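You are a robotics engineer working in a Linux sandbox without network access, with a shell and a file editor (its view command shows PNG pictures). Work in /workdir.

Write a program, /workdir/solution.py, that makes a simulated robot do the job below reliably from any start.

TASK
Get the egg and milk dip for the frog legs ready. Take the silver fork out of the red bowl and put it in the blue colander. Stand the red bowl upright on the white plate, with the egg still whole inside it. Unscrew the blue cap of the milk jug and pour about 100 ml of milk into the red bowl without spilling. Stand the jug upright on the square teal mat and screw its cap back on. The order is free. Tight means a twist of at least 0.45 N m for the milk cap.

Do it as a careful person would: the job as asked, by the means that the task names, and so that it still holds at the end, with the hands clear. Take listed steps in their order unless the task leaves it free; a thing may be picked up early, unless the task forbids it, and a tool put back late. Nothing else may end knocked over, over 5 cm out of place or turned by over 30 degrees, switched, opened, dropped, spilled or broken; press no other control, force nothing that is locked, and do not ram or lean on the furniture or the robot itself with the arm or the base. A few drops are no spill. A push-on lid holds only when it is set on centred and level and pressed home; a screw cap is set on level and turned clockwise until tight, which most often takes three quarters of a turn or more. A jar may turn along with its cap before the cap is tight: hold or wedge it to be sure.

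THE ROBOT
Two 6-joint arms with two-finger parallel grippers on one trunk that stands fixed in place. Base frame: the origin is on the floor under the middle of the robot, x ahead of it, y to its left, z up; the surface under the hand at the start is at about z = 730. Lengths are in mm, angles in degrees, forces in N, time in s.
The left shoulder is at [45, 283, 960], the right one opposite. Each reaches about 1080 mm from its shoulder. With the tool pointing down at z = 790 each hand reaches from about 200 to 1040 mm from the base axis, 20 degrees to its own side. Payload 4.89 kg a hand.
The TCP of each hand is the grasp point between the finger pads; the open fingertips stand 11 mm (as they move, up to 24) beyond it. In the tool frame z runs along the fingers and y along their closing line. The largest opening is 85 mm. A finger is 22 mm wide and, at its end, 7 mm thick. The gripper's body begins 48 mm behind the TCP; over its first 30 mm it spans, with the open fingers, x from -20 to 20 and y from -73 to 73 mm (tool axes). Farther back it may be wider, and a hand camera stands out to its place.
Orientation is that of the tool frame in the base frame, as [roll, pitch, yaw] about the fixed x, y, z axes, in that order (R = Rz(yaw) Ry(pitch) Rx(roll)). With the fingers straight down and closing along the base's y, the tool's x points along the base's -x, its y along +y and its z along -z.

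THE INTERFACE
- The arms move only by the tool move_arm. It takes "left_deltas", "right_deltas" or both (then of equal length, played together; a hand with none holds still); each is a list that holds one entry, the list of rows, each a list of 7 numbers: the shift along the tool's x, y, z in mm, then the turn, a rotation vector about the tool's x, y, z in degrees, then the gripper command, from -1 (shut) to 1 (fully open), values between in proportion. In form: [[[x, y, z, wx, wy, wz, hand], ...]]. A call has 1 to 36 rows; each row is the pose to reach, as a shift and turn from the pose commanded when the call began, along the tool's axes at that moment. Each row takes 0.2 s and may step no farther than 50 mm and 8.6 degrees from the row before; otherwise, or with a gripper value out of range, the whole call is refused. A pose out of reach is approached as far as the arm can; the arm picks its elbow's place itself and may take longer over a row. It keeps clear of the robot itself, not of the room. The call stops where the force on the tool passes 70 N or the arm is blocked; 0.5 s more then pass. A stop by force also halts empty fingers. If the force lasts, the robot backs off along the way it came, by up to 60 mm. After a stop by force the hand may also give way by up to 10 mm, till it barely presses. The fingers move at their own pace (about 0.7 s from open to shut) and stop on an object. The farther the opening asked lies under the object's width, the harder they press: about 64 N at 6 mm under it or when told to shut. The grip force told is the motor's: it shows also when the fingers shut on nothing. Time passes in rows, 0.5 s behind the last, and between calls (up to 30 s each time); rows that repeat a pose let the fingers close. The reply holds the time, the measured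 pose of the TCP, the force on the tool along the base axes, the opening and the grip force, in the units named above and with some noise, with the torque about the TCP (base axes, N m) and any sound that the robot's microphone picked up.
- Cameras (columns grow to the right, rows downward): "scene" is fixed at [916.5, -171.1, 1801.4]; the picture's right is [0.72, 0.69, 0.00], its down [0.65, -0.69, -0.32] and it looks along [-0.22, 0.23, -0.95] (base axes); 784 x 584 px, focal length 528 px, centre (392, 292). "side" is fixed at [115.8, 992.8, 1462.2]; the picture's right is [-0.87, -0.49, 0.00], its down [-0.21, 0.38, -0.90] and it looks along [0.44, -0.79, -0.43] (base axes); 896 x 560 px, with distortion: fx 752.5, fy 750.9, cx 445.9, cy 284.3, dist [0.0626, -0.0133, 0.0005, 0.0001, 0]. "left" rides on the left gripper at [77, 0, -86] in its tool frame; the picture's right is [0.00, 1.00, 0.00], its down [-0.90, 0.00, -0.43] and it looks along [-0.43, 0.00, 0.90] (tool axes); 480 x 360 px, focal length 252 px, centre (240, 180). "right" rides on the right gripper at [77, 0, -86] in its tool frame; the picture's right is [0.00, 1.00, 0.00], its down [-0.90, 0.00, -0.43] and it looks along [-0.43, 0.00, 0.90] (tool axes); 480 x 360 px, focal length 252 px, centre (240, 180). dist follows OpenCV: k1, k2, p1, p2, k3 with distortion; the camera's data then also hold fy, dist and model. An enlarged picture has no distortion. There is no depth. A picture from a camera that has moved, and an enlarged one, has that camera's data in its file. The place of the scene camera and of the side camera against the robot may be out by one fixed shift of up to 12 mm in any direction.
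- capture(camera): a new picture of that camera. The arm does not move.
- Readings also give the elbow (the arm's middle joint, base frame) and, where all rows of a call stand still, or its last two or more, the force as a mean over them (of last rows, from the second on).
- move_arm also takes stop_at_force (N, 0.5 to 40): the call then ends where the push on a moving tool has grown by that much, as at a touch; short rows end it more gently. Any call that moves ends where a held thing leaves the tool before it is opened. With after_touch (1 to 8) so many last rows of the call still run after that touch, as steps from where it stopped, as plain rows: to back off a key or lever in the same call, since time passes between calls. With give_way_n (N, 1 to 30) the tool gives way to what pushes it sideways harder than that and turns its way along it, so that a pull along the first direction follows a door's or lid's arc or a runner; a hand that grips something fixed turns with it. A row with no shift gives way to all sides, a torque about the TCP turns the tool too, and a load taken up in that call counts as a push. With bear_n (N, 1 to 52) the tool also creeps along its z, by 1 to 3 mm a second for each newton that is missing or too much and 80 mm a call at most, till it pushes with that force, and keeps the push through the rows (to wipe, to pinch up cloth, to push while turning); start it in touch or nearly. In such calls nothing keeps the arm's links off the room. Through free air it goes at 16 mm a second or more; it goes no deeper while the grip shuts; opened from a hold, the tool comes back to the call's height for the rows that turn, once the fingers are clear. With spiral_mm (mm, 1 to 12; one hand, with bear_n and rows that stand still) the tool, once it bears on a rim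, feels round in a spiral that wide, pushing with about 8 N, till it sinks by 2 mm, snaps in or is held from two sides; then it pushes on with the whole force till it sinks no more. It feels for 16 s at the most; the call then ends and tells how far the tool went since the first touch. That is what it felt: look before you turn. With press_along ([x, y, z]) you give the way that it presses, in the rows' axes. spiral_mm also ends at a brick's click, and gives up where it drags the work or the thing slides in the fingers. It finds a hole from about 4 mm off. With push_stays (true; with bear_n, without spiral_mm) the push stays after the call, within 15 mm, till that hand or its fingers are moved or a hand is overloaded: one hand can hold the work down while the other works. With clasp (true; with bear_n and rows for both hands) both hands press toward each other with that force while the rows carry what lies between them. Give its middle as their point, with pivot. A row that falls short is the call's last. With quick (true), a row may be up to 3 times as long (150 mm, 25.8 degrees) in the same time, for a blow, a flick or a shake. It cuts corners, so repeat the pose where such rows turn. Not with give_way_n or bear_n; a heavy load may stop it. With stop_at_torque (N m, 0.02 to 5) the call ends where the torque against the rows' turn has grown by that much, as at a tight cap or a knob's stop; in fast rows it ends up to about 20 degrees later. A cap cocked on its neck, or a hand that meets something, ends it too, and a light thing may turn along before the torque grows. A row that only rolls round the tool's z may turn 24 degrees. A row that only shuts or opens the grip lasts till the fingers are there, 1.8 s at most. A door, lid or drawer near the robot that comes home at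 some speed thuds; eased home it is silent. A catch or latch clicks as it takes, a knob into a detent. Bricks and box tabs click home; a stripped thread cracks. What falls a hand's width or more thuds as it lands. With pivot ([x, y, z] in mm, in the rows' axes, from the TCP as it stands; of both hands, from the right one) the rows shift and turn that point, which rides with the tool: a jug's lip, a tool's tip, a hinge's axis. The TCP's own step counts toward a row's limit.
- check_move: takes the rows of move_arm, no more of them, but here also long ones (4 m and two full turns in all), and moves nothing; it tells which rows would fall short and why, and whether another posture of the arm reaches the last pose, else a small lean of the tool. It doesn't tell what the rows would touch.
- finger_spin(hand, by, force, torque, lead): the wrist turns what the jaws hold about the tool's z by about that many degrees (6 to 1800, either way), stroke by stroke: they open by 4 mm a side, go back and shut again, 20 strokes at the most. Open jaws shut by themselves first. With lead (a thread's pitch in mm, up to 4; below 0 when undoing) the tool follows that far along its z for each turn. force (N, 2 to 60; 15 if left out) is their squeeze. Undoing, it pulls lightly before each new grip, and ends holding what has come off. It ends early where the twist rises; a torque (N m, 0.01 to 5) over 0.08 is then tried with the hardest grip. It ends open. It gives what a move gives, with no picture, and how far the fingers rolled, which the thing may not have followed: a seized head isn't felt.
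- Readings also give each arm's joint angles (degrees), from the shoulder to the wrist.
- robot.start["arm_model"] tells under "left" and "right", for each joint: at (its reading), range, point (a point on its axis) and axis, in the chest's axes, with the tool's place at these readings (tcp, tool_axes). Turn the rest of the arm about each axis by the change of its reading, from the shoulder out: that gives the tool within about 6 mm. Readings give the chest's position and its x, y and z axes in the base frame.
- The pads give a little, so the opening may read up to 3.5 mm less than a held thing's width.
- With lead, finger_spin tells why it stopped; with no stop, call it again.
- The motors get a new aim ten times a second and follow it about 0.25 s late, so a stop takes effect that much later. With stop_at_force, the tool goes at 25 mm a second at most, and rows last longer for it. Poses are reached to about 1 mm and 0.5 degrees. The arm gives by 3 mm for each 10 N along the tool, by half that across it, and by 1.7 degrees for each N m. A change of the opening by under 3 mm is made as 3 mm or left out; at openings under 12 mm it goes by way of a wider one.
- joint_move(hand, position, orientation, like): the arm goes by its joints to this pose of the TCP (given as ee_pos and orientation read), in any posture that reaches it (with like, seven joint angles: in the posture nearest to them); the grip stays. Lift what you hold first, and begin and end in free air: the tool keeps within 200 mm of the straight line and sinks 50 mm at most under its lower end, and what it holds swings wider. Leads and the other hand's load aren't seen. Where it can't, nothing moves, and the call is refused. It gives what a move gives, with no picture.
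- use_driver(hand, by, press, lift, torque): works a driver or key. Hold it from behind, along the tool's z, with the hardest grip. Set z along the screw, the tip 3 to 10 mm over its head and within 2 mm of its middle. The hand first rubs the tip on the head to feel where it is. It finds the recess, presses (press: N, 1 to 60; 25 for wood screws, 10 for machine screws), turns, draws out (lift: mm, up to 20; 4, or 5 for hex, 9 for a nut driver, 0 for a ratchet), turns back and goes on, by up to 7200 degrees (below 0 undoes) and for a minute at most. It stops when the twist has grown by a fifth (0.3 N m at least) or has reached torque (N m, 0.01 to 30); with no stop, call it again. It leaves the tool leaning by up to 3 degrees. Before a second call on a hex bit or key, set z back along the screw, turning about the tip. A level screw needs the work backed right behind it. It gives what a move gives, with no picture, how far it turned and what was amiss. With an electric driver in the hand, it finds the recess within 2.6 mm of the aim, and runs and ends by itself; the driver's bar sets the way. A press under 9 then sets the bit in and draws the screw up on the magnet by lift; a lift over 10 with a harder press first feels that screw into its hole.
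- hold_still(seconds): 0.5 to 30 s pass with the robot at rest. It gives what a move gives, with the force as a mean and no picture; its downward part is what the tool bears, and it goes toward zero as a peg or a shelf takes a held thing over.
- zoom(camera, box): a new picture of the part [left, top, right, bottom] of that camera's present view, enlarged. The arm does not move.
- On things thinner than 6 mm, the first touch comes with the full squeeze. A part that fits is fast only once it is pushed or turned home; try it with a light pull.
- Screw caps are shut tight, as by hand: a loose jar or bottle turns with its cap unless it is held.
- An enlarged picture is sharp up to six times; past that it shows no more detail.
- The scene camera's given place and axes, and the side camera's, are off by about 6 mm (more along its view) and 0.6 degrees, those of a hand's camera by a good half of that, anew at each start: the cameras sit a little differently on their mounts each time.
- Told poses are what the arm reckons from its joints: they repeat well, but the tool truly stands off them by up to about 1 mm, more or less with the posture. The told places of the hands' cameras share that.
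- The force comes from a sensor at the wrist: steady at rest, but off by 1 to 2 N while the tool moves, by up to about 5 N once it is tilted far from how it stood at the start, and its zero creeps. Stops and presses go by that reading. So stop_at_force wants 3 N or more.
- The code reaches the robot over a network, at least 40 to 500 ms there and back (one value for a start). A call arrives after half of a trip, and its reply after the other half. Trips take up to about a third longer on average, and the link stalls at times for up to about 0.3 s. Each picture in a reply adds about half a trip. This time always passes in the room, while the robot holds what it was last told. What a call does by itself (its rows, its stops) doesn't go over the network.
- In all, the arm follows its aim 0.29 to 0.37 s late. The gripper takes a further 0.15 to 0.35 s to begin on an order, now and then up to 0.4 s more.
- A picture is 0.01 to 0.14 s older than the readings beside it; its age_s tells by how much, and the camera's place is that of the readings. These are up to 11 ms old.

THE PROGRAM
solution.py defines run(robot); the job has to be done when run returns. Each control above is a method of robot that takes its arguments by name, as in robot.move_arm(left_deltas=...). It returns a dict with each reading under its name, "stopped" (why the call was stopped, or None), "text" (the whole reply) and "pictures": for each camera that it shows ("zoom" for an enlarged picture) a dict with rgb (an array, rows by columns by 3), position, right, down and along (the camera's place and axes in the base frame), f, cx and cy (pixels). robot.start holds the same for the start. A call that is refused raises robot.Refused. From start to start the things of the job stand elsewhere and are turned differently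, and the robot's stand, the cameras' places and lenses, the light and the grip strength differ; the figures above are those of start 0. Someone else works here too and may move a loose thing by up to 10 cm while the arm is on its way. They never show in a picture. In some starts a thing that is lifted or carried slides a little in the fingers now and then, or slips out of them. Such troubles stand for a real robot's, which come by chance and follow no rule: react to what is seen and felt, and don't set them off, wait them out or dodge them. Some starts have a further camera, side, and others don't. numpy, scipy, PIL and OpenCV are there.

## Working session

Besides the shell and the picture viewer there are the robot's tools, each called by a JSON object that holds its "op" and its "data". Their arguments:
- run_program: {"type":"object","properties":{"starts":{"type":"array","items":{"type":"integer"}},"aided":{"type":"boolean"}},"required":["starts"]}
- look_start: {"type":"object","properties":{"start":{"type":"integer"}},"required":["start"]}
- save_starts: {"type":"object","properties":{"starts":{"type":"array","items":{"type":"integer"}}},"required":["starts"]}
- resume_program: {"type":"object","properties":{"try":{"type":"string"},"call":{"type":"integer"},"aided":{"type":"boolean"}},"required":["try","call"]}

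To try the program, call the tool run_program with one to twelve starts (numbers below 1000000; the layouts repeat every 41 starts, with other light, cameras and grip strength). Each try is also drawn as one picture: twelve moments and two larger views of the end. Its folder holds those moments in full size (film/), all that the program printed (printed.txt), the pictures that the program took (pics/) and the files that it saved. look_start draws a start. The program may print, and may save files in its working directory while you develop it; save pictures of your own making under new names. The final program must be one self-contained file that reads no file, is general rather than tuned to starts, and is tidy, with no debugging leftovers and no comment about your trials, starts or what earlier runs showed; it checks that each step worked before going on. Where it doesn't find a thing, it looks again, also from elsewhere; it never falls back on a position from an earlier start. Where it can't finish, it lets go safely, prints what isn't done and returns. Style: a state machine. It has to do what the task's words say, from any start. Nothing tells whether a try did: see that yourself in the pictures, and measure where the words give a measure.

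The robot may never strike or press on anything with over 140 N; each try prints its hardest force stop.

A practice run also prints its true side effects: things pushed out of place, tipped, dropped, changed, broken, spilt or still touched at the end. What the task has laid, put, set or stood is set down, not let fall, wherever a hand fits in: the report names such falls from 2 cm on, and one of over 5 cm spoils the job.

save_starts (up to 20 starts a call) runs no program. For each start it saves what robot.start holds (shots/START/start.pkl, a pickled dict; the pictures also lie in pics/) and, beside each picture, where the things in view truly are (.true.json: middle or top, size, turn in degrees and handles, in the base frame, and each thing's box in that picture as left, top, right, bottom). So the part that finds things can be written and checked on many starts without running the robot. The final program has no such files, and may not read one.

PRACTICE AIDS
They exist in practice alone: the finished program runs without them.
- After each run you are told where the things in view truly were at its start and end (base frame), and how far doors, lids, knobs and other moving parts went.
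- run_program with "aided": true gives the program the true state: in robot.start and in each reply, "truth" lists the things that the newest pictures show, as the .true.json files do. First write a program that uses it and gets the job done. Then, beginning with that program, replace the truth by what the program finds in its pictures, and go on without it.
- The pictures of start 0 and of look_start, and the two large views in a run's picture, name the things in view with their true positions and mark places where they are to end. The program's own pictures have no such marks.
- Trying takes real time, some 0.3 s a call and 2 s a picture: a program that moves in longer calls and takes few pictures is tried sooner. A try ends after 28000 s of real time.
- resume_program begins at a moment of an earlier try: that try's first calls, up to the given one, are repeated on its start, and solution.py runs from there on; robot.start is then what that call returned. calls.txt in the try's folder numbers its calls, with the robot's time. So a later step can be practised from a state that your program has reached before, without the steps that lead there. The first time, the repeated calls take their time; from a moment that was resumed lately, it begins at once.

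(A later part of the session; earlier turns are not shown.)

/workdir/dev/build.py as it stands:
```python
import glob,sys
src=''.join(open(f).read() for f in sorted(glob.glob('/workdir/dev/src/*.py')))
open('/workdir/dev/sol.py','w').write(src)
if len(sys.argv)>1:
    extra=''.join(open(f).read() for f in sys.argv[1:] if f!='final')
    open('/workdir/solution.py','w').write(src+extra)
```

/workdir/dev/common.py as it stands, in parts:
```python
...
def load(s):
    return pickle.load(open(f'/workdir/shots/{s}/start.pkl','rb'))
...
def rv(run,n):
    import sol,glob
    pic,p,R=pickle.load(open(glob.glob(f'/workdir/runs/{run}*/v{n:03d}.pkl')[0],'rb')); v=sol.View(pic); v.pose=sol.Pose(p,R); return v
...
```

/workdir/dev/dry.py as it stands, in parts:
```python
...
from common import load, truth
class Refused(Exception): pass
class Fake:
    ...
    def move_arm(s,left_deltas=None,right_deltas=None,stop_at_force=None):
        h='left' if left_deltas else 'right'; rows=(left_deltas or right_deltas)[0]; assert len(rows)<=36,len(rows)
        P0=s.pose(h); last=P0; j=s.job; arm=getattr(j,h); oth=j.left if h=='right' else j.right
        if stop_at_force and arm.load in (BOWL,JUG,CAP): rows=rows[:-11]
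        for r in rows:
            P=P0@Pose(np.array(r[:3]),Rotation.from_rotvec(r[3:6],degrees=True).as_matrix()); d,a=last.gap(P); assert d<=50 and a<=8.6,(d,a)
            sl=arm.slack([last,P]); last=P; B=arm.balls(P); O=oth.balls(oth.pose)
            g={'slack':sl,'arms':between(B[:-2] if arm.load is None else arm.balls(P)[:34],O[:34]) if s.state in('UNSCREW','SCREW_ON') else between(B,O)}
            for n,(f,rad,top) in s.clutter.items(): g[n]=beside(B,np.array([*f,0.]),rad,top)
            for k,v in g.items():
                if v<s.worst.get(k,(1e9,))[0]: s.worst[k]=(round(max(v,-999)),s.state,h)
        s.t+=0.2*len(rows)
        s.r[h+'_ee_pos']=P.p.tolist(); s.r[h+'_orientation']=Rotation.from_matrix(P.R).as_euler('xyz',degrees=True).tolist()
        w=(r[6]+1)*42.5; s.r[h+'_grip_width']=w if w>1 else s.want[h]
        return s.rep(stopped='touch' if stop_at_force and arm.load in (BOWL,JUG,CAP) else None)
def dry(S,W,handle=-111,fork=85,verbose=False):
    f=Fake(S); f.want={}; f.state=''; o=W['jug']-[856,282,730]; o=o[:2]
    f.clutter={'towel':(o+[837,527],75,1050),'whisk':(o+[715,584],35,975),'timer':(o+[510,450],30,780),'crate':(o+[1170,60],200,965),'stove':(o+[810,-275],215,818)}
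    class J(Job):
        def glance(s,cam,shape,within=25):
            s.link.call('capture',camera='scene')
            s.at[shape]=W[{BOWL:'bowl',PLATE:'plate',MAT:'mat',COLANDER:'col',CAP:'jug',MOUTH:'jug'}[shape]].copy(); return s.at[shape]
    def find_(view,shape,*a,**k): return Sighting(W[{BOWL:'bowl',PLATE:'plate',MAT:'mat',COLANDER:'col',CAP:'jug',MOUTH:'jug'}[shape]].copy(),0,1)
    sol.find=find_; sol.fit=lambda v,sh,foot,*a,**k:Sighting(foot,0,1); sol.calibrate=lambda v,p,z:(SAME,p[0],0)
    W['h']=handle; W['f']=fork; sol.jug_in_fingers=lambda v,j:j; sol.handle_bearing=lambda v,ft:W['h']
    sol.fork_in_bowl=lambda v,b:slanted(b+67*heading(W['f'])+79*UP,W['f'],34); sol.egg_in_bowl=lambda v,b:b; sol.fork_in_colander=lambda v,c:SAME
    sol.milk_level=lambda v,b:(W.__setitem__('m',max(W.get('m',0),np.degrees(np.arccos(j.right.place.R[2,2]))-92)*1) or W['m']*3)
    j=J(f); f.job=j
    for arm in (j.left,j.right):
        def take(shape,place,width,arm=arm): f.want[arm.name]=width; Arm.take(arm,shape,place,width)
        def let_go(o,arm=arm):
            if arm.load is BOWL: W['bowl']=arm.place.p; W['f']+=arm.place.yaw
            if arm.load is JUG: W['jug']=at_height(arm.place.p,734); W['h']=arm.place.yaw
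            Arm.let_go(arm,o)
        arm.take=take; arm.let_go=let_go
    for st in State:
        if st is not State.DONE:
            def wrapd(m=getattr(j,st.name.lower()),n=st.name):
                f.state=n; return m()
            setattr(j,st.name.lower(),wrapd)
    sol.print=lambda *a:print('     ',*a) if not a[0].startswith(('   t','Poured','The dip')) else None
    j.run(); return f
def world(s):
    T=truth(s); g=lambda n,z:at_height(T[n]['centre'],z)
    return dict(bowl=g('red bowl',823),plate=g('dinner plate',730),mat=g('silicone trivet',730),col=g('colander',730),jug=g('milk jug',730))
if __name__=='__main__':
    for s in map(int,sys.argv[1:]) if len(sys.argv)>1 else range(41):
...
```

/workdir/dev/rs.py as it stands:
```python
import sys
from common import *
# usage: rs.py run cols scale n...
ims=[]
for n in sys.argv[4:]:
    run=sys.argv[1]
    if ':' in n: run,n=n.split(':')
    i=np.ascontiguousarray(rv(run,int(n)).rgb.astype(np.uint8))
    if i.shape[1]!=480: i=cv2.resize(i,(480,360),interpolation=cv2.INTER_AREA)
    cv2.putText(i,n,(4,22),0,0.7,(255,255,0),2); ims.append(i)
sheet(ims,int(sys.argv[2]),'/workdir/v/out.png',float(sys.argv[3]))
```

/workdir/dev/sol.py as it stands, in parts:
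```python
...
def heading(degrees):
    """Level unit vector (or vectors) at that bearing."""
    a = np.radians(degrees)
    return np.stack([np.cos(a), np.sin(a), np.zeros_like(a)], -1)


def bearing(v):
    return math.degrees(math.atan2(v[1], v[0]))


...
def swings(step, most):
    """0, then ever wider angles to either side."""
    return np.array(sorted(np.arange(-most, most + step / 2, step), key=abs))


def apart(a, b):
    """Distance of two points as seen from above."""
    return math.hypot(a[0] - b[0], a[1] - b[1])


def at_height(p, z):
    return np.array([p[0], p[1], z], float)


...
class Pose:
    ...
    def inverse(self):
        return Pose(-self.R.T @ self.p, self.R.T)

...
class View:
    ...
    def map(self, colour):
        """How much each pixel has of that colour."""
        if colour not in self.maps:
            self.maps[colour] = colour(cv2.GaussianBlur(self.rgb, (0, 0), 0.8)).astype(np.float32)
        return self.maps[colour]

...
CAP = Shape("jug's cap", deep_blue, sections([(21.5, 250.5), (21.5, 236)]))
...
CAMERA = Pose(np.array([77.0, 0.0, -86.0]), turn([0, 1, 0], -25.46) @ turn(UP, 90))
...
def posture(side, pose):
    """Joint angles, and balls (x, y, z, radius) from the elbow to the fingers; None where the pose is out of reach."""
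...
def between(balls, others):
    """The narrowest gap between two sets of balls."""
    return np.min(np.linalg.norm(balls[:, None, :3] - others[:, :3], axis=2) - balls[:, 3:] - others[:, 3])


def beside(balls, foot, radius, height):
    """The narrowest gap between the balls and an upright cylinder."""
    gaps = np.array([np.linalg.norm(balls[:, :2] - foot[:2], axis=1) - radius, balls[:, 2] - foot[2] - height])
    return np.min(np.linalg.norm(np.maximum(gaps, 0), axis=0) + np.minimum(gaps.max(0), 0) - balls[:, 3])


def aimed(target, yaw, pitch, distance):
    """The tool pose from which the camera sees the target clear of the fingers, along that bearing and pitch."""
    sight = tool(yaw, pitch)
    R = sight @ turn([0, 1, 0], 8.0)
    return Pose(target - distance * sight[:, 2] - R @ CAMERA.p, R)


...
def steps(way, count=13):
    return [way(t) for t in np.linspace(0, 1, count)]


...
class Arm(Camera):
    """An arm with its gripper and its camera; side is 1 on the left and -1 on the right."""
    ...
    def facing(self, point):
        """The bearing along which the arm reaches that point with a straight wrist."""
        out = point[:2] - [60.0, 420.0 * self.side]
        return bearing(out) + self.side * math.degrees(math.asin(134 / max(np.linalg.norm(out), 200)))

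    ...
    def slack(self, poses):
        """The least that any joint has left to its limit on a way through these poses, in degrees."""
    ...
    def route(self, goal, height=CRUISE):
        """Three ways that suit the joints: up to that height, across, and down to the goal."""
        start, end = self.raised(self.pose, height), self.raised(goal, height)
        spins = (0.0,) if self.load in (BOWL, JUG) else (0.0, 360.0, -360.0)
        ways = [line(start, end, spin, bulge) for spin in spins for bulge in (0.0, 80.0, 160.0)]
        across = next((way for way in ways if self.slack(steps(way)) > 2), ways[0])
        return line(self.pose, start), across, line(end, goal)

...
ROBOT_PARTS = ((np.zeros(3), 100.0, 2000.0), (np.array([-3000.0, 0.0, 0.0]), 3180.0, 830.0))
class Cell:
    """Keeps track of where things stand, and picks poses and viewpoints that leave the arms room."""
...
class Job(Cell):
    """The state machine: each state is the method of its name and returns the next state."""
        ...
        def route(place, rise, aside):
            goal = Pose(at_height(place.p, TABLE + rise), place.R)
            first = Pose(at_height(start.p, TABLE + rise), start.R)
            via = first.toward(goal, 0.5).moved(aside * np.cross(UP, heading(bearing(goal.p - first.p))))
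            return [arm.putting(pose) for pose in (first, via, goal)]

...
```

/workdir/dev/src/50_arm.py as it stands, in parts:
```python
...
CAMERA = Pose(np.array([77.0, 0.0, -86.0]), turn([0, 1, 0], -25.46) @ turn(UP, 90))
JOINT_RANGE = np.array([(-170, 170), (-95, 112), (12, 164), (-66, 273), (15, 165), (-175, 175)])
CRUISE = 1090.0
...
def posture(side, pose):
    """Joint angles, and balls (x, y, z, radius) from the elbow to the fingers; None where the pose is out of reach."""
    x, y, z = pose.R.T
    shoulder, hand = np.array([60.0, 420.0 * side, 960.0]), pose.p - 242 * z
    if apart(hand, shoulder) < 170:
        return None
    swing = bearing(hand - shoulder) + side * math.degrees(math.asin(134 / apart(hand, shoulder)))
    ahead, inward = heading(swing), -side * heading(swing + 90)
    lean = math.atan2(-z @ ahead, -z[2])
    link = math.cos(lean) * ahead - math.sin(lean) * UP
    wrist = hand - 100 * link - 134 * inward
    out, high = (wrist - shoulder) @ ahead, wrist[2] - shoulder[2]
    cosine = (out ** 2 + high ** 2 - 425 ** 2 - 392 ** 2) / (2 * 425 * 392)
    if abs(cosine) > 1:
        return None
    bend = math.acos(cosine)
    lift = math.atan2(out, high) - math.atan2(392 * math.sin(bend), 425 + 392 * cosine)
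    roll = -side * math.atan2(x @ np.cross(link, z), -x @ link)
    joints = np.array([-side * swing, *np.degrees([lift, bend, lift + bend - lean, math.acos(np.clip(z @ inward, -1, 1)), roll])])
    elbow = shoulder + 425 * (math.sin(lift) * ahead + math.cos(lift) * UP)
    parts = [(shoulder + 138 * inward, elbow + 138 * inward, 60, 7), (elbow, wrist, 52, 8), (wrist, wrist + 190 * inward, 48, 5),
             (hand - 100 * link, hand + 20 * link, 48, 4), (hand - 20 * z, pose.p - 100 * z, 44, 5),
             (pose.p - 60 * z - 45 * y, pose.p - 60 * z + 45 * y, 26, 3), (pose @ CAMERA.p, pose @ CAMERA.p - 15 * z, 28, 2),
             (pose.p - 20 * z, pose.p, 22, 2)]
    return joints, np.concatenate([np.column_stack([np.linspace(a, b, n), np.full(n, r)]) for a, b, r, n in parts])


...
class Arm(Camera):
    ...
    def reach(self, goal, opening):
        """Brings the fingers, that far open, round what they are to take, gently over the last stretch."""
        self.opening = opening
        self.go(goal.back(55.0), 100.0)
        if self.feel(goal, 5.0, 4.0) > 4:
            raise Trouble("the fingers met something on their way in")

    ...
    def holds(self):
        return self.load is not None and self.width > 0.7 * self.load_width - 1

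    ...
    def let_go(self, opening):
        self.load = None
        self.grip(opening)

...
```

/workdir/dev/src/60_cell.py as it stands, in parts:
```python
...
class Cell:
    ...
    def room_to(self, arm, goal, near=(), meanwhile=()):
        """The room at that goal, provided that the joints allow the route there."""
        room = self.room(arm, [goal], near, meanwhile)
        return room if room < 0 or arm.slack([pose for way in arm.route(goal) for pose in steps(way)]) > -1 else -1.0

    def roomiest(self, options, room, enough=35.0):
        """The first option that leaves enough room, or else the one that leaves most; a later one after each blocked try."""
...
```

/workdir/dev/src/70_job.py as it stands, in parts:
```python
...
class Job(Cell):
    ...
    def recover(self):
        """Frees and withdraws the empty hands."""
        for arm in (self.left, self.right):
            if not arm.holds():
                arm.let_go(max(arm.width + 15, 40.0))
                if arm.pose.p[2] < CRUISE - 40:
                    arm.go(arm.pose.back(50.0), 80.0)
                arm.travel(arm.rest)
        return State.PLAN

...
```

```bash
cd /workdir/dev; grep -n -E "STOP|recover|stand_jug|take_jug" /workdir/runs/025_start7/log.txt | cut -c1-190 | sed 's/move_arm  play//' | head -70; cat /workdir/runs/025_start7/seen.txt | tail -42
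```

```text
66:66 t140.7 <feel<lower<stand_bowl<run<run right p[312, -64, 803] w5.2 g52.3 F[1.1, 0.4, -2.3] M[-0.01, 0.3, 0.01] STOP stopped in row 18 (right hand): the force on the tool c
101:101 t223.8 <follow<travel<locate<find_jug<take_jug left p[878, 255, 1109] w85.2 g0.1 F[0.3, 0.4, 0.6] M[-0.06, 0.06, -0.01]
103:103 t223.8 zoom left zoom<zoom<find_jug<take_jug<run<run
104:104 t226.7 <follow<travel<take_jug<run<run left p[821, 233, 1069] w85.2 g0.1 F[0.9, 0.4, 0.4] M[-0.04, 0.14, -0.03]
105:105 t226.7 zoom left zoom<zoom<glance<_glance2<still_there<take_jug
106:106 t229.0 <follow<go<reach<take_jug<run left p[831, 234, 1040] w70.4 g0.1 F[0.2, 0.6, 0.5] M[-0.06, 0.07, -0.03]
107:107 t232.4 <feel<reach<take_jug<run<run left p[850, 232, 988] w70.4 g0.1 F[-0.3, 0.5, 0.5] M[-0.05, 0.0, 0.0]
108:108 t234.7 <grip<take<take_jug<run<run left p[850, 232, 988] w42.8 g53.5 F[-0.3, 1.0, 0.3] M[-0.08, -0.01, 0.0]
109:109 t237.5 <follow<go<take_jug<run<run left p[850, 232, 1048] w42.8 g53.6 F[0.3, 0.3, -3.5] M[-0.04, 0.05, -0.02]
110:110 t237.5 zoom scene zoom<glance<_glance2<was_moved<stand_jug<run
111:111 t239.7 <follow<go<stand_jug<run<run left p[850, 232, 1048] w42.8 g53.9 F[0.1, 0.6, -3.3] M[-0.08, 0.04, -0.04]
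112:112 t245.6 <follow<stand_jug<run<run<<module> left p[404, 198, 1048] w42.8 g53.0 F[0.2, 0.3, -2.7] M[-0.01, 0.09, -0.02]
113:113 t245.6 zoom scene zoom<glance<_glance2<was_moved<stand_jug<run
114:114 t247.9 <follow<go<lower<set_jug_down<stand_jug left p[405, 198, 1021] w42.8 g53.2 F[0.5, 0.5, -2.8] M[-0.05, 0.12, -0.03]
115:115 t251.9 <feel<lower<set_jug_down<stand_jug<run left p[405, 199, 992] w42.8 g53.5 F[-0.1, 0.0, -2.0] M[0.01, 0.08, 0.01] STOP stopped in row 16 (left hand): the force on 
116:116 t253.9 <grip<let_go<leave<set_jug_down<stand_jug left p[405, 199, 992] w70.8 g0.1 F[0.1, 0.0, 0.8] M[0.02, 0.06, 0.01]
117:117 t256.4 <follow<go<leave<set_jug_down<stand_jug left p[379, 202, 1063] w70.8 g0.0 F[0.6, 0.1, 0.0] M[0.0, 0.07, -0.02]
118:118 t258.3 <follow<travel<mat_under<check_jug_on_mat<stand_jug left p[379, 202, 1090] w85.2 g0.0 F[0.3, 0.5, -0.1] M[-0.07, 0.03, -0.04]
119:119 t260.5 <follow<travel<mat_under<check_jug_on_mat<stand_jug left p[258, 237, 1093] w85.2 g0.0 F[0.4, 0.7, 0.1] M[-0.07, 0.06, -0.03]
121:121 t263.6 <grip<let_go<recover<run<run left p[258, 237, 1093] w85.2 g0.0 F[0.1, 0.8, 0.3] M[-0.09, 0.04, -0.05]
122:122 t266.8 <follow<travel<recover<run<run left p[360, 520, 1171] w85.2 g0.1 F[0.7, -0.5, 0.0] M[0.08, 0.1, 0.0]
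123:123 t268.3 <grip<let_go<recover<run<run right p[360, -520, 1169] w85.2 g0.1 F[0.2, -0.2, -0.1] M[0.04, 0.03, 0.0]
124:124 t271.5 <follow<travel<locate<find_jug<take_jug left p[455, 189, 1110] w85.2 g0.0 F[0.0, 0.0, 0.2] M[-0.01, 0.01, -0.01]
126:126 t271.5 zoom left zoom<zoom<find_jug<take_jug<run<run
127:127 t274.6 <follow<travel<take_jug<run<run left p[376, 208, 1070] w85.2 g0.1 F[0.7, 0.2, 0.6] M[0.0, 0.14, 0.0]
128:128 t274.6 zoom left zoom<zoom<glance<_glance2<still_there<take_jug
129:129 t276.9 <follow<go<reach<take_jug<run left p[387, 205, 1044] w70.4 g0.1 F[0.4, 0.0, 0.3] M[0.0, 0.08, 0.01]
130:130 t280.4 <feel<reach<take_jug<run<run left p[405, 201, 991] w70.4 g0.1 F[0.2, 0.9, 0.9] M[-0.11, 0.07, -0.03]
131:131 t282.4 <grip<take<take_jug<run<run left p[405, 201, 991] w42.8 g53.3 F[0.2, 0.9, 0.9] M[-0.12, 0.1, -0.03]
132:132 t285.3 <follow<go<take_jug<run<run left p[405, 201, 1050] w42.8 g53.3 F[0.3, 0.2, -3.6] M[-0.04, 0.05, -0.03]
133:133 t285.3 zoom scene zoom<glance<_glance2<was_moved<stand_jug<run
134:134 t287.5 <follow<go<stand_jug<run<run left p[405, 201, 1049] w42.8 g54.0 F[0.0, 0.3, -3.2] M[-0.03, 0.03, -0.01]
135:135 t290.1 <follow<stand_jug<run<run<<module> left p[404, 201, 1048] w42.8 g54.2 F[0.8, 0.1, -2.8] M[0.0, 0.17, -0.02]
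136:136 t290.1 zoom scene zoom<glance<_glance2<was_moved<stand_jug<run
137:137 t292.5 <follow<go<lower<set_jug_down<stand_jug left p[405, 201, 1020] w42.8 g54.0 F[0.2, 0.4, -2.9] M[-0.04, 0.07, -0.02]
138:138 t296.5 <feel<lower<set_jug_down<stand_jug<run left p[405, 200, 991] w42.8 g54.0 F[0.4, 0.3, -2.2] M[-0.05, 0.1, -0.01] STOP stopped in row 17 (left hand): the force on 
139:139 t298.5 <grip<let_go<leave<set_jug_down<stand_jug left p[405, 200, 991] w70.4 g0.1 F[0.3, 0.4, 0.8] M[-0.03, 0.07, -0.01]
140:140 t301.0 <follow<go<leave<set_jug_down<stand_jug left p[383, 213, 1062] w70.4 g0.0 F[0.6, 0.1, 0.1] M[0.01, 0.09, -0.03]
141:141 t302.9 <follow<travel<mat_under<check_jug_on_mat<stand_jug left p[382, 213, 1090] w85.2 g0.0 F[0.0, 0.6, -0.2] M[-0.09, 0.0, -0.03]
142:142 t305.1 <follow<travel<mat_under<check_jug_on_mat<stand_jug left p[258, 234, 1092] w85.2 g0.1 F[0.5, 1.1, -0.1] M[-0.11, 0.07, -0.09]
144:144 t308.1 <follow<travel<locate<check_jug_on_mat<stand_jug left p[456, 186, 1108] w85.2 g0.2 F[0.0, -0.3, -0.1] M[0.04, 0.0, 0.0]
148:148 t310.6 <grip<let_go<recover<run<run left p[455, 186, 1108] w85.2 g0.1 F[0.0, -0.2, 0.1] M[0.02, 0.01, 0.0]
149:149 t313.9 <follow<travel<recover<run<run left p[360, 520, 1170] w85.2 g0.0 F[0.3, -0.8, 0.4] M[0.13, 0.04, -0.01]
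150:150 t315.3 <grip<let_go<recover<run<run right p[360, -520, 1169] w85.2 g0.0 F[0.4, -0.1, -0.2] M[0.03, 0.06, -0.01]
151:151 t318.6 <follow<travel<locate<find_jug<take_jug left p[454, 186, 1106] w85.2 g0.1 F[0.0, 0.1, 0.6] M[-0.01, 0.02, -0.01]
153:153 t318.6 zoom left zoom<zoom<find_jug<take_jug<run<run
154:154 t321.7 <follow<travel<take_jug<run<run left p[377, 205, 1071] w85.2 g0.0 F[0.8, 0.4, 0.3] M[-0.03, 0.13, -0.04]
155:155 t321.7 zoom left zoom<zoom<glance<_glance2<still_there<take_jug
156:156 t324.0 <follow<go<reach<take_jug<run left p[388, 202, 1043] w70.4 g0.0 F[-0.3, 0.5, 0.8] M[-0.05, -0.01, -0.02]
157:157 t327.4 <feel<reach<take_jug<run<run left p[406, 197, 992] w70.4 g0.1 F[0.4, 0.5, 0.7] M[-0.06, 0.1, -0.02]
158:158 t329.5 <grip<take<take_jug<run<run left p[406, 197, 992] w42.8 g54.0 F[0.3, 1.2, 0.6] M[-0.09, 0.1, -0.03]
159:159 t332.3 <follow<go<take_jug<run<run left p[406, 197, 1051] w42.8 g54.7 F[0.6, 0.6, -3.2] M[-0.06, 0.12, -0.04]
160:160 t332.3 zoom scene zoom<glance<_glance2<was_moved<stand_jug<run
161:161 t334.5 <follow<go<stand_jug<run<run left p[406, 197, 1048] w42.8 g54.5 F[0.2, 0.6, -3.2] M[-0.07, 0.07, -0.01]
162:162 t336.9 <follow<stand_jug<run<run<<module> left p[404, 197, 1049] w42.8 g54.0 F[0.3, 0.2, -2.9] M[-0.03, 0.09, -0.01]
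163:163 t336.9 zoom scene zoom<glance<_glance2<was_moved<stand_jug<run
164:164 t339.3 <follow<go<lower<set_jug_down<stand_jug left p[404, 197, 1020] w42.8 g54.0 F[0.0, 0.1, -2.6] M[0.0, 0.07, 0.01]
165:165 t343.2 <feel<lower<set_jug_down<stand_jug<run left p[404, 197, 992] w42.8 g54.5 F[-0.4, 0.4, -2.2] M[-0.05, 0.01, 0.01] STOP stopped in row 16 (left hand): the force on
166:166 t345.2 <grip<let_go<leave<set_jug_down<stand_jug left p[404, 197, 992] w70.4 g0.1 F[-0.5, 0.6, 0.4] M[-0.07, -0.03, -0.01]
167:167 t347.7 <follow<go<leave<set_jug_down<stand_jug left p[379, 196, 1062] w70.4 g0.2 F[0.5, 0.3, 0.1] M[-0.03, 0.09, -0.04]
168:168 t349.5 <follow<travel<mat_under<check_jug_on_mat<stand_jug left p[378, 197, 1090] w85.2 g0.0 F[0.0, 0.3, 0.1] M[-0.04, 0.02, -0.03]
169:169 t351.8 <follow<travel<mat_under<check_jug_on_mat<stand_jug left p[257, 234, 1093] w85.2 g0.0 F[0.5, 0.7, 0.2] M[-0.09, 0.09, -0.06]
171:171 t354.7 <follow<travel<locate<check_jug_on_mat<stand_jug left p[454, 186, 1107] w85.2 g0.0 F[-0.1, -0.3, 0.4] M[0.04, 0.01, -0.01]
185:185 t411.8 finger_spin  spin<unscrew<run<run<<module><_run_code left p[407, 198, 1000] w42.8 g53.2 F[0.1, -0.3, 0.0] M[0.05, 0.03, -0.01] STOP it has come off its thread and is still hel
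261:261 t515.2 <feel<lower<set_jug_down<return_jug<run right p[388, 150, 921] w15.6 g55.1 F[1.5, -1.6, -1.2] M[-0.01, 0.18, 0.23] STOP stopped in row 16 (right hand): the force
264:264 t521.9 <grip<let_go<recover<run<run right p[365, 101, 973] w62.8 g0.0 F[1.4, -1.2, 0.3] M[0.07, 0.15, 0.21]
265:265 t524.3 <follow<go<recover<run<run right p[350, 69, 1009] w62.8 g0.1 F[1.6, -1.4, 0.4] M[0.09, 0.18, 0.23]
266:266 t526.4 <follow<travel<recover<run<run right p[350, 69, 1090] w85.2 g0.0 F[1.0, -1.8, 0.0] M[0.16, 0.1, 0.18]
267:267 t530.8 <follow<travel<recover<run<run right p[359, -520, 1170] w85.2 g0.1 F[0.5, 0.1, -0.4] M[-0.02, 0.08, 0.01]
268:268 t533.4 <grip<let_go<recover<run<run right p[359, -520, 1170] w85.2 g0.1 F[0.5, 0.5, -0.4] M[-0.07, 0.07, 0.01]
46 scene white plate [372.1, -43.2, 730.0] -> [373.4, -23.0, 730.0] MOVED 20
49 right red bowl [853.9, -244.0, 838.7] -> [856.9, -270.3, 823.3] MOVED 26
53 right red bowl [856.9, -270.3, 823.3] -> [857.3, -270.2, 822.4] 
58 scene white plate [372.1, -43.2, 730.0] -> [373.1, -43.7, 730.0] 
63 left white plate [372.1, -43.2, 730.0] -> [371.6, -43.7, 730.0] 
69 left red bowl [372.0, -43.1, 734.6] -> [371.4, -42.4, 735.4] 
74 right blue colander [820.6, 65.2, 730.0] -> [819.1, 40.5, 730.0] MOVED 25
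77 right red bowl [371.4, -42.4, 735.4] -> [371.2, -41.3, 735.0] 
82 right red bowl [371.2, -41.3, 735.0] -> [371.7, -40.4, 735.0] 
87 scene blue colander [819.1, 40.5, 730.0] -> [820.1, 43.7, 730.0] 
91 scene blue colander [819.1, 40.5, 730.0] -> [820.1, 43.7, 730.0] 
98 right blue colander [819.1, 40.5, 730.0] -> [816.9, 39.9, 730.0] 
102 left jug's cap [856.7, 254.2, 730.0] -> [856.5, 231.4, 730.0] MOVED 23
105 left jug's cap [856.5, 231.4, 730.0] -> [856.9, 231.5, 730.0] 
110 scene teal mat [411.8, 197.8, 730.0] -> [410.7, 198.4, 730.0] 
113 scene teal mat [411.8, 197.8, 730.0] -> [410.4, 198.6, 730.0] 
120 left teal mat [411.8, 197.8, 730.0] -> [411.7, 197.4, 730.0] 
125 left jug's cap [412.1, 199.5, 734.0] -> [411.4, 199.0, 733.2] 
128 left jug's cap [411.4, 199.0, 733.2] -> [412.2, 199.5, 733.1] 
133 scene teal mat [411.7, 197.4, 730.0] -> [410.5, 198.5, 730.0] 
136 scene teal mat [411.7, 197.4, 730.0] -> [410.5, 198.5, 730.0] 
143 left teal mat [411.7, 197.4, 730.0] -> [411.4, 197.7, 730.0] 
145 left jug's cap [412.9, 195.6, 734.0] -> [412.2, 195.9, 733.4] 
146 left jug's cap [412.2, 195.9, 733.4] -> [412.2, 195.9, 733.5] 
152 left jug's cap [412.2, 195.9, 733.5] -> [412.0, 195.9, 733.3] 
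155 left jug's cap [412.0, 195.9, 733.3] -> [412.9, 195.7, 733.2] 
160 scene teal mat [411.4, 197.7, 730.0] -> [410.5, 198.5, 730.0] 
163 scene teal mat [411.4, 197.7, 730.0] -> [410.5, 198.5, 730.0] 
170 left teal mat [411.4, 197.7, 730.0] -> [411.3, 197.5, 730.0] 
172 left jug's cap [411.5, 197.1, 734.0] -> [411.2, 197.3, 733.2] 
173 left jug's cap [411.2, 197.3, 733.2] -> [411.1, 197.2, 733.2] 
176 left jug's cap [411.1, 197.2, 733.2] -> [411.2, 197.3, 733.6] 
180 left jug's cap [411.2, 197.3, 733.6] -> [411.2, 197.2, 733.4] 
182 left jug's cap [411.2, 197.2, 733.4] -> [411.6, 197.5, 732.9] 
190 left jug's mouth [411.6, 197.5, 732.9] -> [407.7, 198.1, 732.8] 
192 scene red bowl [371.7, -40.4, 735.0] -> [371.0, -42.1, 740.9] 
196 left red bowl [371.7, -40.4, 735.0] -> [372.0, -41.9, 735.3] 
197 left red bowl [372.0, -41.9, 735.3] -> [371.1, -41.6, 736.3] 
199 jug in fingers [0. 0.] [0. 0. 0.]
253 scene teal mat [411.3, 197.5, 730.0] -> [410.3, 198.3, 730.0] 
258 left teal mat [411.3, 197.5, 730.0] -> [410.9, 197.5, 730.0] 
259 jug in fingers [14.8  4.5] [-14.1   0.    4.5]
```

View /workdir/runs/025_start7/film.png

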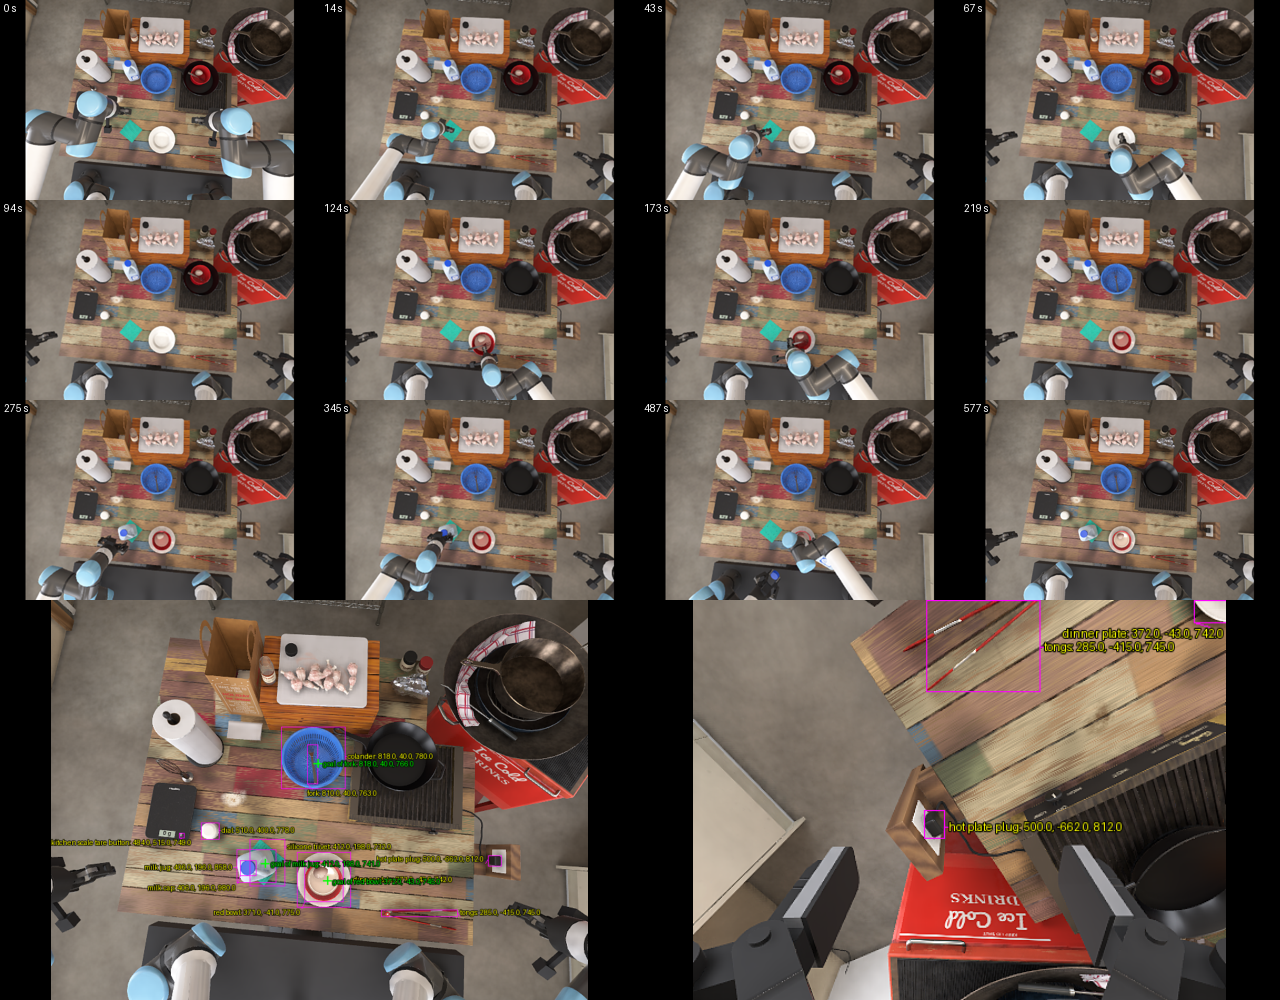

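```bash
cd /workdir/dev; cat > t40.py <<'E'
from sol import *
from common import *
v=rv('025_start7',120)
pose=v.pose@CAMERA.inverse()
print(pose.p, Rotation.from_matrix(pose.R).as_euler('xyz',degrees=True))
class L: pass
link=L(); link.readings={'left_ee_pos':pose.p,'left_orientation':Rotation.from_matrix(pose.R).as_euler('xyz',degrees=True)}
A=Arm.__new__(Arm); A.side=1; A.load=None; A.link=link; A.name='left'
print(posture(1,pose)[0].round(), A.slack([pose]))
pt=np.array([412,199,734+250.5]); 
for drop in (0,10,20,30):
  for sw in swings(25,75):
    g=aimed(pt,A.facing(pt)+sw,80-drop,210)
    ways=A.route(g)
    print(drop,sw,round(A.slack([g])),[round(max(A.slack(steps(w)),-999),1) for w in ways], end=' | ')
  print()
g=aimed(pt,A.facing(pt),80,210)
for p in steps(A.route(g)[1]): print(p.p.round(), posture(1,p) and posture(1,p)[0].round())
E
python3 t40.py
```

```text
[ 256.90440319  239.40631981 1096.3041221 ] [-179.7438811    31.96986078  166.89471657]Traceback (most recent call last):
  File "/workdir/dev/t40.py", line 9, in <module>
    print(posture(1,pose)[0].round(), A.slack([pose]))
          ~~~~~~~~~~~~~~~^^^
TypeError: 'NoneType' object is not subscriptable
```

```bash
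cd /workdir/dev; python3 - <<'E'
p='src/50_arm.py'; s=open(p).read()
s=s.replace("JOINT_RANGE = np.array([(-170, 170), (-95, 112), (12, 164), (-66, 273), (15, 165), (-175, 175)])",
"JOINT_RANGE = np.array([(-170, 170), (-95, 112), (12, 164), (-66, 273), (15, 165), (-175, 175), (-90, 56)])")
s=s.replace('''    """Joint angles, and balls (x, y, z, radius) from the elbow to the fingers; None where the pose is out of reach."""
''','''    """The joint angles and the hand's angle off the arm's plane, and the arm as balls (x, y, z, radius); None out of reach."""
''')
s=s.replace('''    if apart(hand, shoulder) < 170:
        return None
    swing = bearing(hand - shoulder) + side * math.degrees(math.asin(134 / apart(hand, shoulder)))
''','''    if apart(hand, shoulder) < 134:
        return None
    off = math.asin(134 / apart(hand, shoulder))
    swing = bearing(hand - shoulder) + side * math.degrees(off)
''')
s=s.replace("math.acos(np.clip(z @ inward, -1, 1)), roll])])","math.acos(np.clip(z @ inward, -1, 1)), roll, off])])")
open(p,'w').write(s)
p='src/60_cell.py'; s=open(p).read()
s=s.replace('''        """The room at that goal, provided that the joints allow the route there."""
        room = self.room(arm, [goal], near, meanwhile)
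        return room if room < 0 or arm.slack([pose for way in arm.route(goal) for pose in steps(way)]) > -1 else -1.0
''','''        """The room at that goal, provided that the joints allow the route there."""
        room = self.room(arm, [goal], near, meanwhile)
        least = min(arm.slack([arm.pose]), 0) - 1
        return room if room < 0 or arm.slack([pose for way in arm.route(goal) for pose in steps(way)]) >= least else -1.0
''')
open(p,'w').write(s)
p='src/70_job.py'; s=open(p).read()
s=s.replace('''        """Frees and withdraws the empty hands."""
        for arm in (self.left, self.right):
            if not arm.holds():
                arm.let_go(max(arm.width + 15, 40.0))
                if arm.pose.p[2] < CRUISE - 40:
''','''        """Frees the empty hands, and withdraws each hand that carries no more than the cap."""
        for arm in (self.left, self.right):
            if not arm.holds():
                arm.let_go(max(arm.width + 15, 40.0))
            if arm.load in (None, CAP):
                if arm.pose.p[2] < CRUISE - 40:
''')
open(p,'w').write(s)

s=open('dry.py').read()
s=s.replace("s.r[h+'_ee_pos']=P.p.tolist();","P=P@Pose(rng.normal(0,0.6*NOISE,3),Rotation.from_rotvec(rng.normal(0,0.15*NOISE,3),degrees=True).as_matrix())\n        s.r[h+'_ee_pos']=P.p.tolist();")
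s=s.replace("class Refused","rng=np.random.default_rng(0); NOISE=1\nclass Refused")
s=s.replace("[shape]].copy(); return s.at[shape]","[shape]]+rng.normal(0,1.0*NOISE,3)*[1,1,.3]; return s.at[shape]")
s=s.replace("lambda v,ft:W['h']","lambda v,ft:W['h']+rng.normal(0,2*NOISE)")
s=s.replace("sol.print=lambda *a:print('     ',*a) if","f.msgs=[]; sol.print=lambda *a:f.msgs.append(a[0]) if")
i=s.index("if __name__")
s=s[:i]+'''def shove(W):
    """moves one loose thing by up to 10 cm to a free place"""
    rad=dict(plate=100,mat=80,col=118,jug=62); o=(W['jug']-[856,282,730])
    fixed=[(o+[837,527,0],75),(o+[715,584,0],35),(o+[510,450,0],30),(o+[573,612,0],110),(o+[1170,60,0],200),(o+[770,-275,0],190)]
    for _ in range(100):
        n=rng.choice(['plate','mat','col','jug']); q=W[n]+heading(rng.uniform(0,360))*rng.uniform(40,100)
        if q[0]>290 and all(apart(q,W[m])>rad[n]+rad[m] for m in rad if m!=n) and all(apart(q,c)>rad[n]+r for c,r in fixed):
            W[n]=q; return n
if __name__=='__main__':
    a=sys.argv[1:]; seed=0; mv=False
    if a and a[0].startswith('s'): seed=int(a.pop(0)[1:])
    if a and a[0]=='mv': mv=True; a.pop(0)
    for s in map(int,a) if a else range(41):
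        rng=np.random.default_rng(seed*1000+s); W=world(s); W['o']=W['jug']-[856,282,730]; n=shove(W) if mv else None; w0=W[n].round() if n else ''
        f=dry(load(s),W); bad={k:v for k,v in f.worst.items() if v[0]<(10 if k!='slack' else -1)}
        if bad or f.msgs or a: print('seed',seed,'start',s,n,w0,f.n,round(f.t),bad,f.msgs,flush=True)
'''
s=s.replace("o=W['jug']-[856,282,730]; o=o[:2]","o=W['o'][:2]")
open('dry.py','w').write(s)
E
python3 build.py; export OMP_NUM_THREADS=1 OPENBLAS_NUM_THREADS=1; (python3 dry.py s1; python3 dry.py s2) > /tmp/d1.txt 2>&1 & (python3 dry.py s3 mv;  python3 dry.py s4 mv) > /tmp/d2.txt 2>&1; wait; cat /tmp/d1.txt /tmp/d2.txt
```

```text
seed 3 start 2 plate [317. 177. 730.] 160 354 {'arms': (5, 'LAY_FORK', 'right')} ['POUR: no pose leaves the arm room', 'POUR: no pose leaves the arm room', 'POUR: no pose leaves the arm room', 'POUR: no pose leaves the arm room', 'POUR: no pose leaves the arm room', 'Not done: the jug on the mat, the milk in the bowl, the cap tight again']
seed 3 start 23 mat [373.   3. 730.] 238 492 {} ["HOLD_JUG: the jug's handle is out of the right hand's reach", "HOLD_JUG: the jug's handle is out of the right hand's reach", "HOLD_JUG: the jug's handle is out of the right hand's reach", "HOLD_JUG: the jug's handle is out of the right hand's reach", "HOLD_JUG: the jug's handle is out of the right hand's reach", 'Not done: the jug on the mat, the milk in the bowl, the cap tight again']
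seed 3 start 32 mat [378.  70. 730.] 292 544 {} ["HOLD_JUG: the jug's handle is out of the right hand's reach"]
seed 3 start 36 jug [1033.  120.  730.] 114 252 {} ['TAKE_JUG: no pose leaves the arm room', 'TAKE_JUG: no pose leaves the arm room', 'TAKE_JUG: no pose leaves the arm room', 'TAKE_JUG: no pose leaves the arm room', 'TAKE_JUG: no pose leaves the arm room', 'Not done: the jug on the mat, the milk in the bowl, the cap tight again']
```

```bash
cd /workdir/dev; args=""; for s in 0 3 4 5; do for n in $(grep "capture" /workdir/runs/025_start$s/log.txt | tail -4 | cut -d' ' -f1); do args="$args 025_start$s:$n"; done; done; echo $args; python3 rs.py x 4 0.9 $args
```

```text
025_start0:91 025_start0:94 025_start0:98 025_start0:102 025_start3:90 025_start3:93 025_start3:97 025_start3:101 025_start4:91 025_start4:94 025_start4:98 025_start4:102 025_start5:92 025_start5:95 025_start5:99 025_start5:103
```

View /workdir/v/out.png

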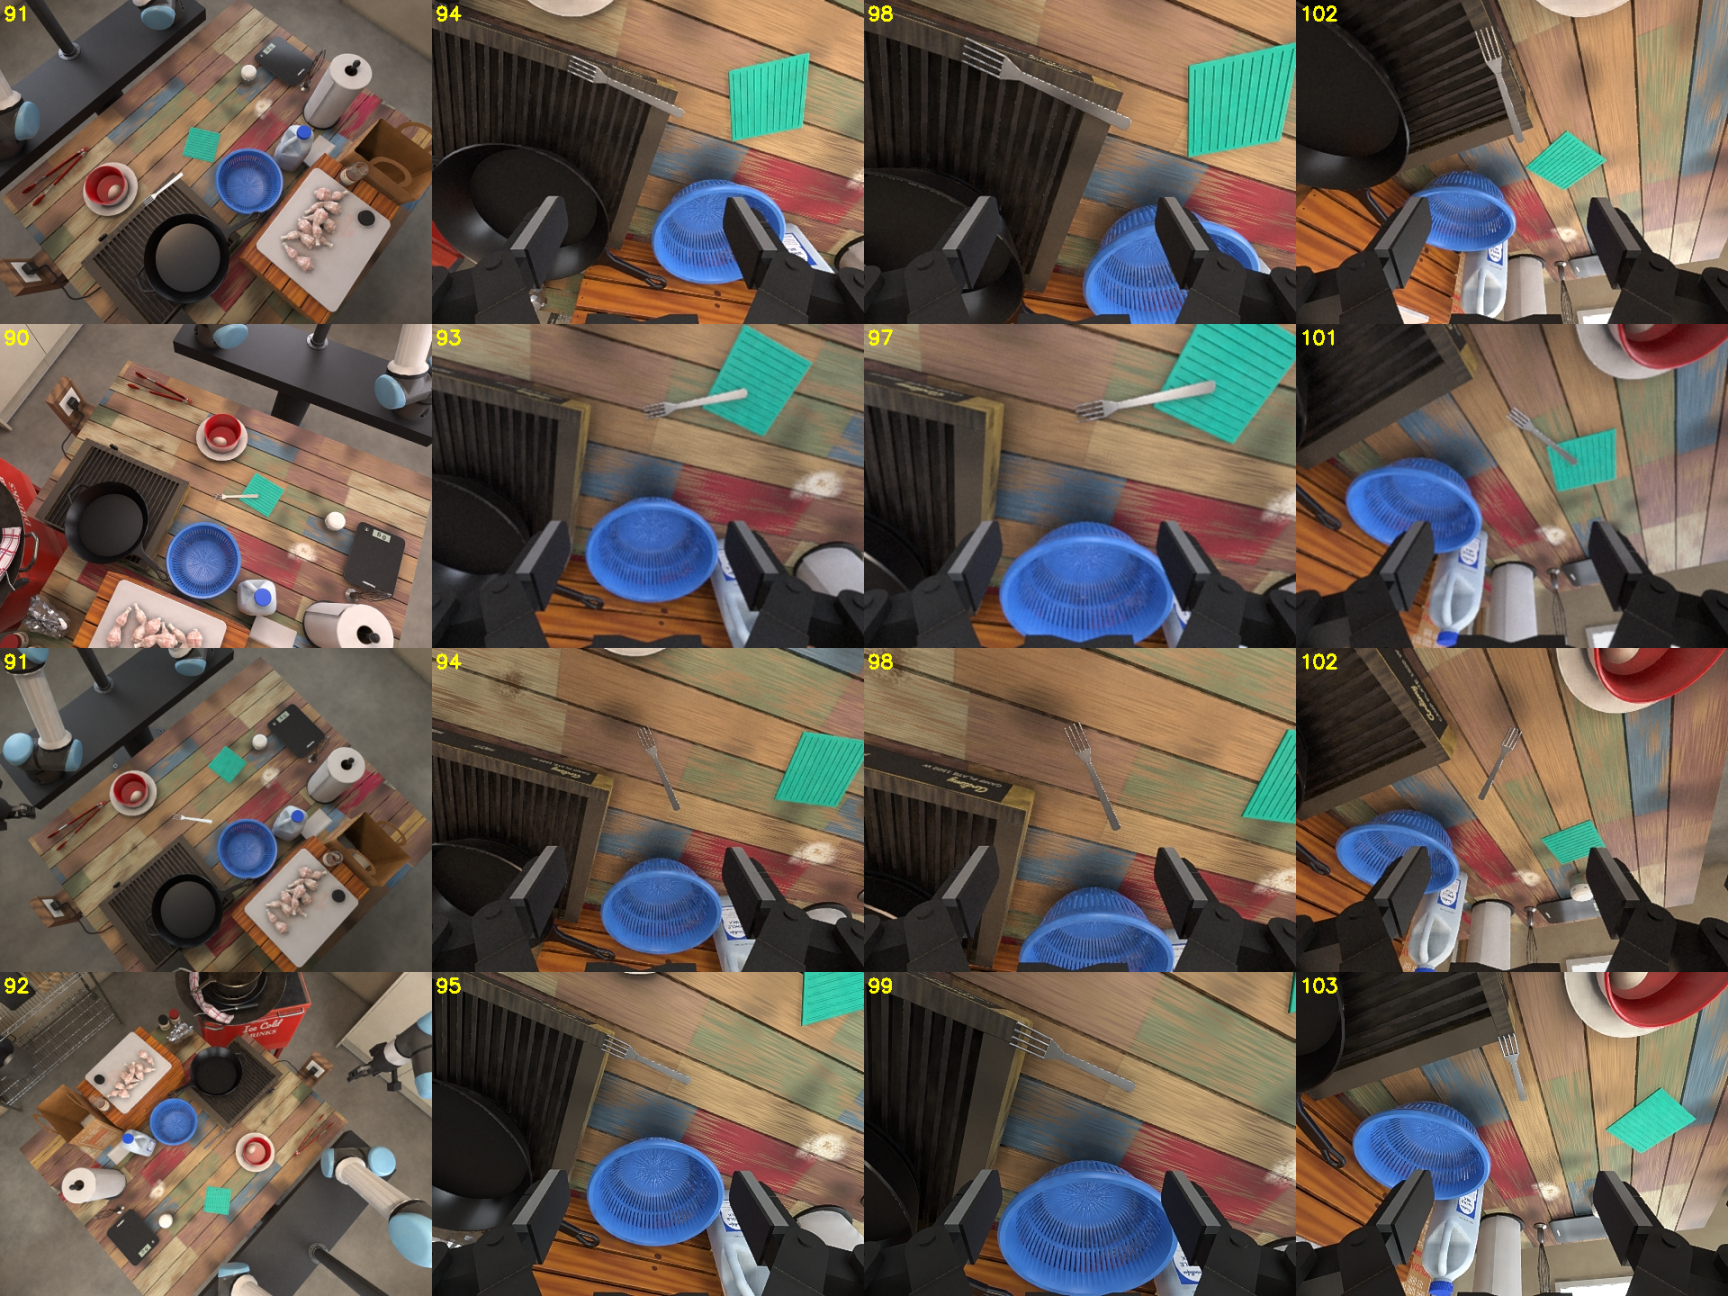

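```bash
cd /workdir/runs; grep -B1 "left the tool" 02[0-4]*/log.txt 01[3-9]*/log.txt | sed 's/move_arm  play//; s/<run.* \(left\|right\) p/ \1 p/; s/ F\[.*STOP/ STOP/; s/ F\[.*//' | cut -c1-170
```

```text
020_start1/log.txt-121 t293.2 <grip<take<take_jug left p[899, 182, 989] w42.8 g68.1
020_start1/log.txt:122 t295.7 <follow<go<take_jug left p[899, 181, 1048] w13.6 g1.8 STOP stopped in row 10 (left hand): the held thing left the tool; the commanded pose i
--
020_start1/log.txt-268 t628.2 <grip<take<take_jug left p[666, 115, 992] w42.5 g67.7
020_start1/log.txt:269 t630.3 <follow<go<take_jug left p[666, 115, 1044] w0.0 g4.1 STOP stopped in row 8 (left hand): the held thing left the tool; the commanded pose is 
--
021_start13/log.txt-111 t227.1 <follow<go<stand_jug left p[898, 232, 1049] w42.9 g49.8
021_start13/log.txt:112 t229.4 <follow<stand_jug left p[740, 234, 1048] w12.5 g2.0 STOP stopped in row 9 (left hand): the held thing left the tool; the commanded pose is 
--
023_start24/log.txt-112 t255.5 <follow<go<stand_jug left p[851, 233, 1047] w42.8 g66.0
023_start24/log.txt:113 t258.6 <follow<stand_jug left p[642, 195, 1048] w0.0 g17.0 STOP stopped in row 12 (left hand): the held thing left the tool; the commanded pose is
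--
023_start28/log.txt-108 t247.5 <grip<take<take_jug left p[949, 232, 989] w42.9 g64.1
023_start28/log.txt:109 t249.8 <follow<go<take_jug left p[948, 232, 1047] w20.9 g2.1 STOP stopped in row 9 (left hand): the held thing left the tool; the commanded pose i
--
024_start34/log.txt-56 t111.0 <grip<take<take_bowl right p[793, -271, 885] w5.2 g55.3
024_start34/log.txt:57 t113.7 <follow<go<take_bowl right p[793, -271, 970] w0.0 g46.5 STOP stopped in row 10 (right hand): the held thing left the tool; the commanded pos
--
024_start35/log.txt-142 t343.2 zoom scene zoom<glance<_glance2<was_moved<pour<run
024_start35/log.txt:143 t346.2 <follow<go<carry_jug<pour right p[415, 181, 1028] w0.0 g45.3 STOP stopped in row 10 (right hand): the held thing left the tool; the command
```

```bash
cd /workdir/dev; cat > t41.py <<'E'
import sys, dry, sol, traceback
from dry import *
seed,s=int(sys.argv[1]),int(sys.argv[2])
dry.rng=np.random.default_rng(seed*1000+s); W=world(s); W['o']=W['jug']-[856,282,730]; n=shove(W); print({k:np.round(v) for k,v in W.items()})
def parts(self,arm,poses,near=(),meanwhile=()):
    sl=arm.slack(poses)
    if sl<0: return ('slack',round(max(sl,-999)),[None if posture(arm.side,p) is None else posture(arm.side,p)[0].round().tolist() for p in (poses[0],poses[-1])])
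    other=self.left if arm is self.right else self.right
    balls=np.vstack([arm.balls(p) for p in poses])
    d={'slack':3*sl,'trunk':beside(balls,*ROBOT_PARTS[0]),'base':beside(balls,*ROBOT_PARTS[1]),'other':min(between(balls,other.balls(p)) for p in (other.pose,*meanwhile))}
    for sh,f in self.at.items():
        if sh not in near: d[sh.name]=beside(balls,at_height(f,0),max(sh.radius,60),f[2]+sh.top)
    k=min(d,key=d.get); return (k,round(d[k]))
hist=[]
r0=Cell.room
def room(self,arm,poses,near=(),meanwhile=()):
    hist.append((arm.name,poses[-1].p.round().tolist(),parts(self,arm,poses,near,meanwhile))); return r0(self,arm,poses,near,meanwhile)
Cell.room=room
def rec(self):
    for h in hist[-int(sys.argv[3]):]: print(h)
    raise SystemExit
Job.recover=rec
dry.dry(load(s),W)
E
python3 t41.py 3 2 10; python3 t41.py 3 23 6;  python3 t41.py 3 32 4; python3 t41.py 3 36 21
```

```text
{'bowl': array([ 857., -220.,  823.]), 'plate': array([360., 152., 730.]), 'mat': array([576.,  60., 730.]), 'col': array([820.,  91., 730.]), 'jug': array([851., 324., 730.]), 'o': array([0., 0., 0.])}
{'bowl': array([ 857., -370.,  823.]), 'plate': array([ 465., -248.,  730.]), 'mat': array([424.,   9., 730.]), 'col': array([820., -59., 730.]), 'jug': array([851., 174., 730.]), 'o': array([   0., -150.,    0.])}
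{'bowl': array([ 957., -370.,  823.]), 'plate': array([ 517., -192.,  730.]), 'mat': array([423.,  81., 730.]), 'col': array([920., -59., 730.]), 'jug': array([951., 174., 730.]), 'o': array([ 100., -150.,    0.])}
{'bowl': array([ 957., -370.,  823.]), 'plate': array([ 569., -243.,  730.]), 'mat': array([605.,  19., 730.]), 'col': array([920., -59., 730.]), 'jug': array([951., 174., 730.]), 'o': array([ 100., -150.,    0.])}Traceback (most recent call last):
  File "/workdir/dev/t41.py", line 23, in <module>
    dry.dry(load(s),W)
    ^^^^^^^
AttributeError: 'function' object has no attribute 'dry'
Traceback (most recent call last):
  File "/workdir/dev/t41.py", line 23, in <module>
    dry.dry(load(s),W)
    ^^^^^^^
AttributeError: 'function' object has no attribute 'dry'
Traceback (most recent call last):
  File "/workdir/dev/t41.py", line 23, in <module>
    dry.dry(load(s),W)
    ^^^^^^^
AttributeError: 'function' object has no attribute 'dry'
Traceback (most recent call last):
  File "/workdir/dev/t41.py", line 23, in <module>
    dry.dry(load(s),W)
    ^^^^^^^
AttributeError: 'function' object has no attribute 'dry'
```

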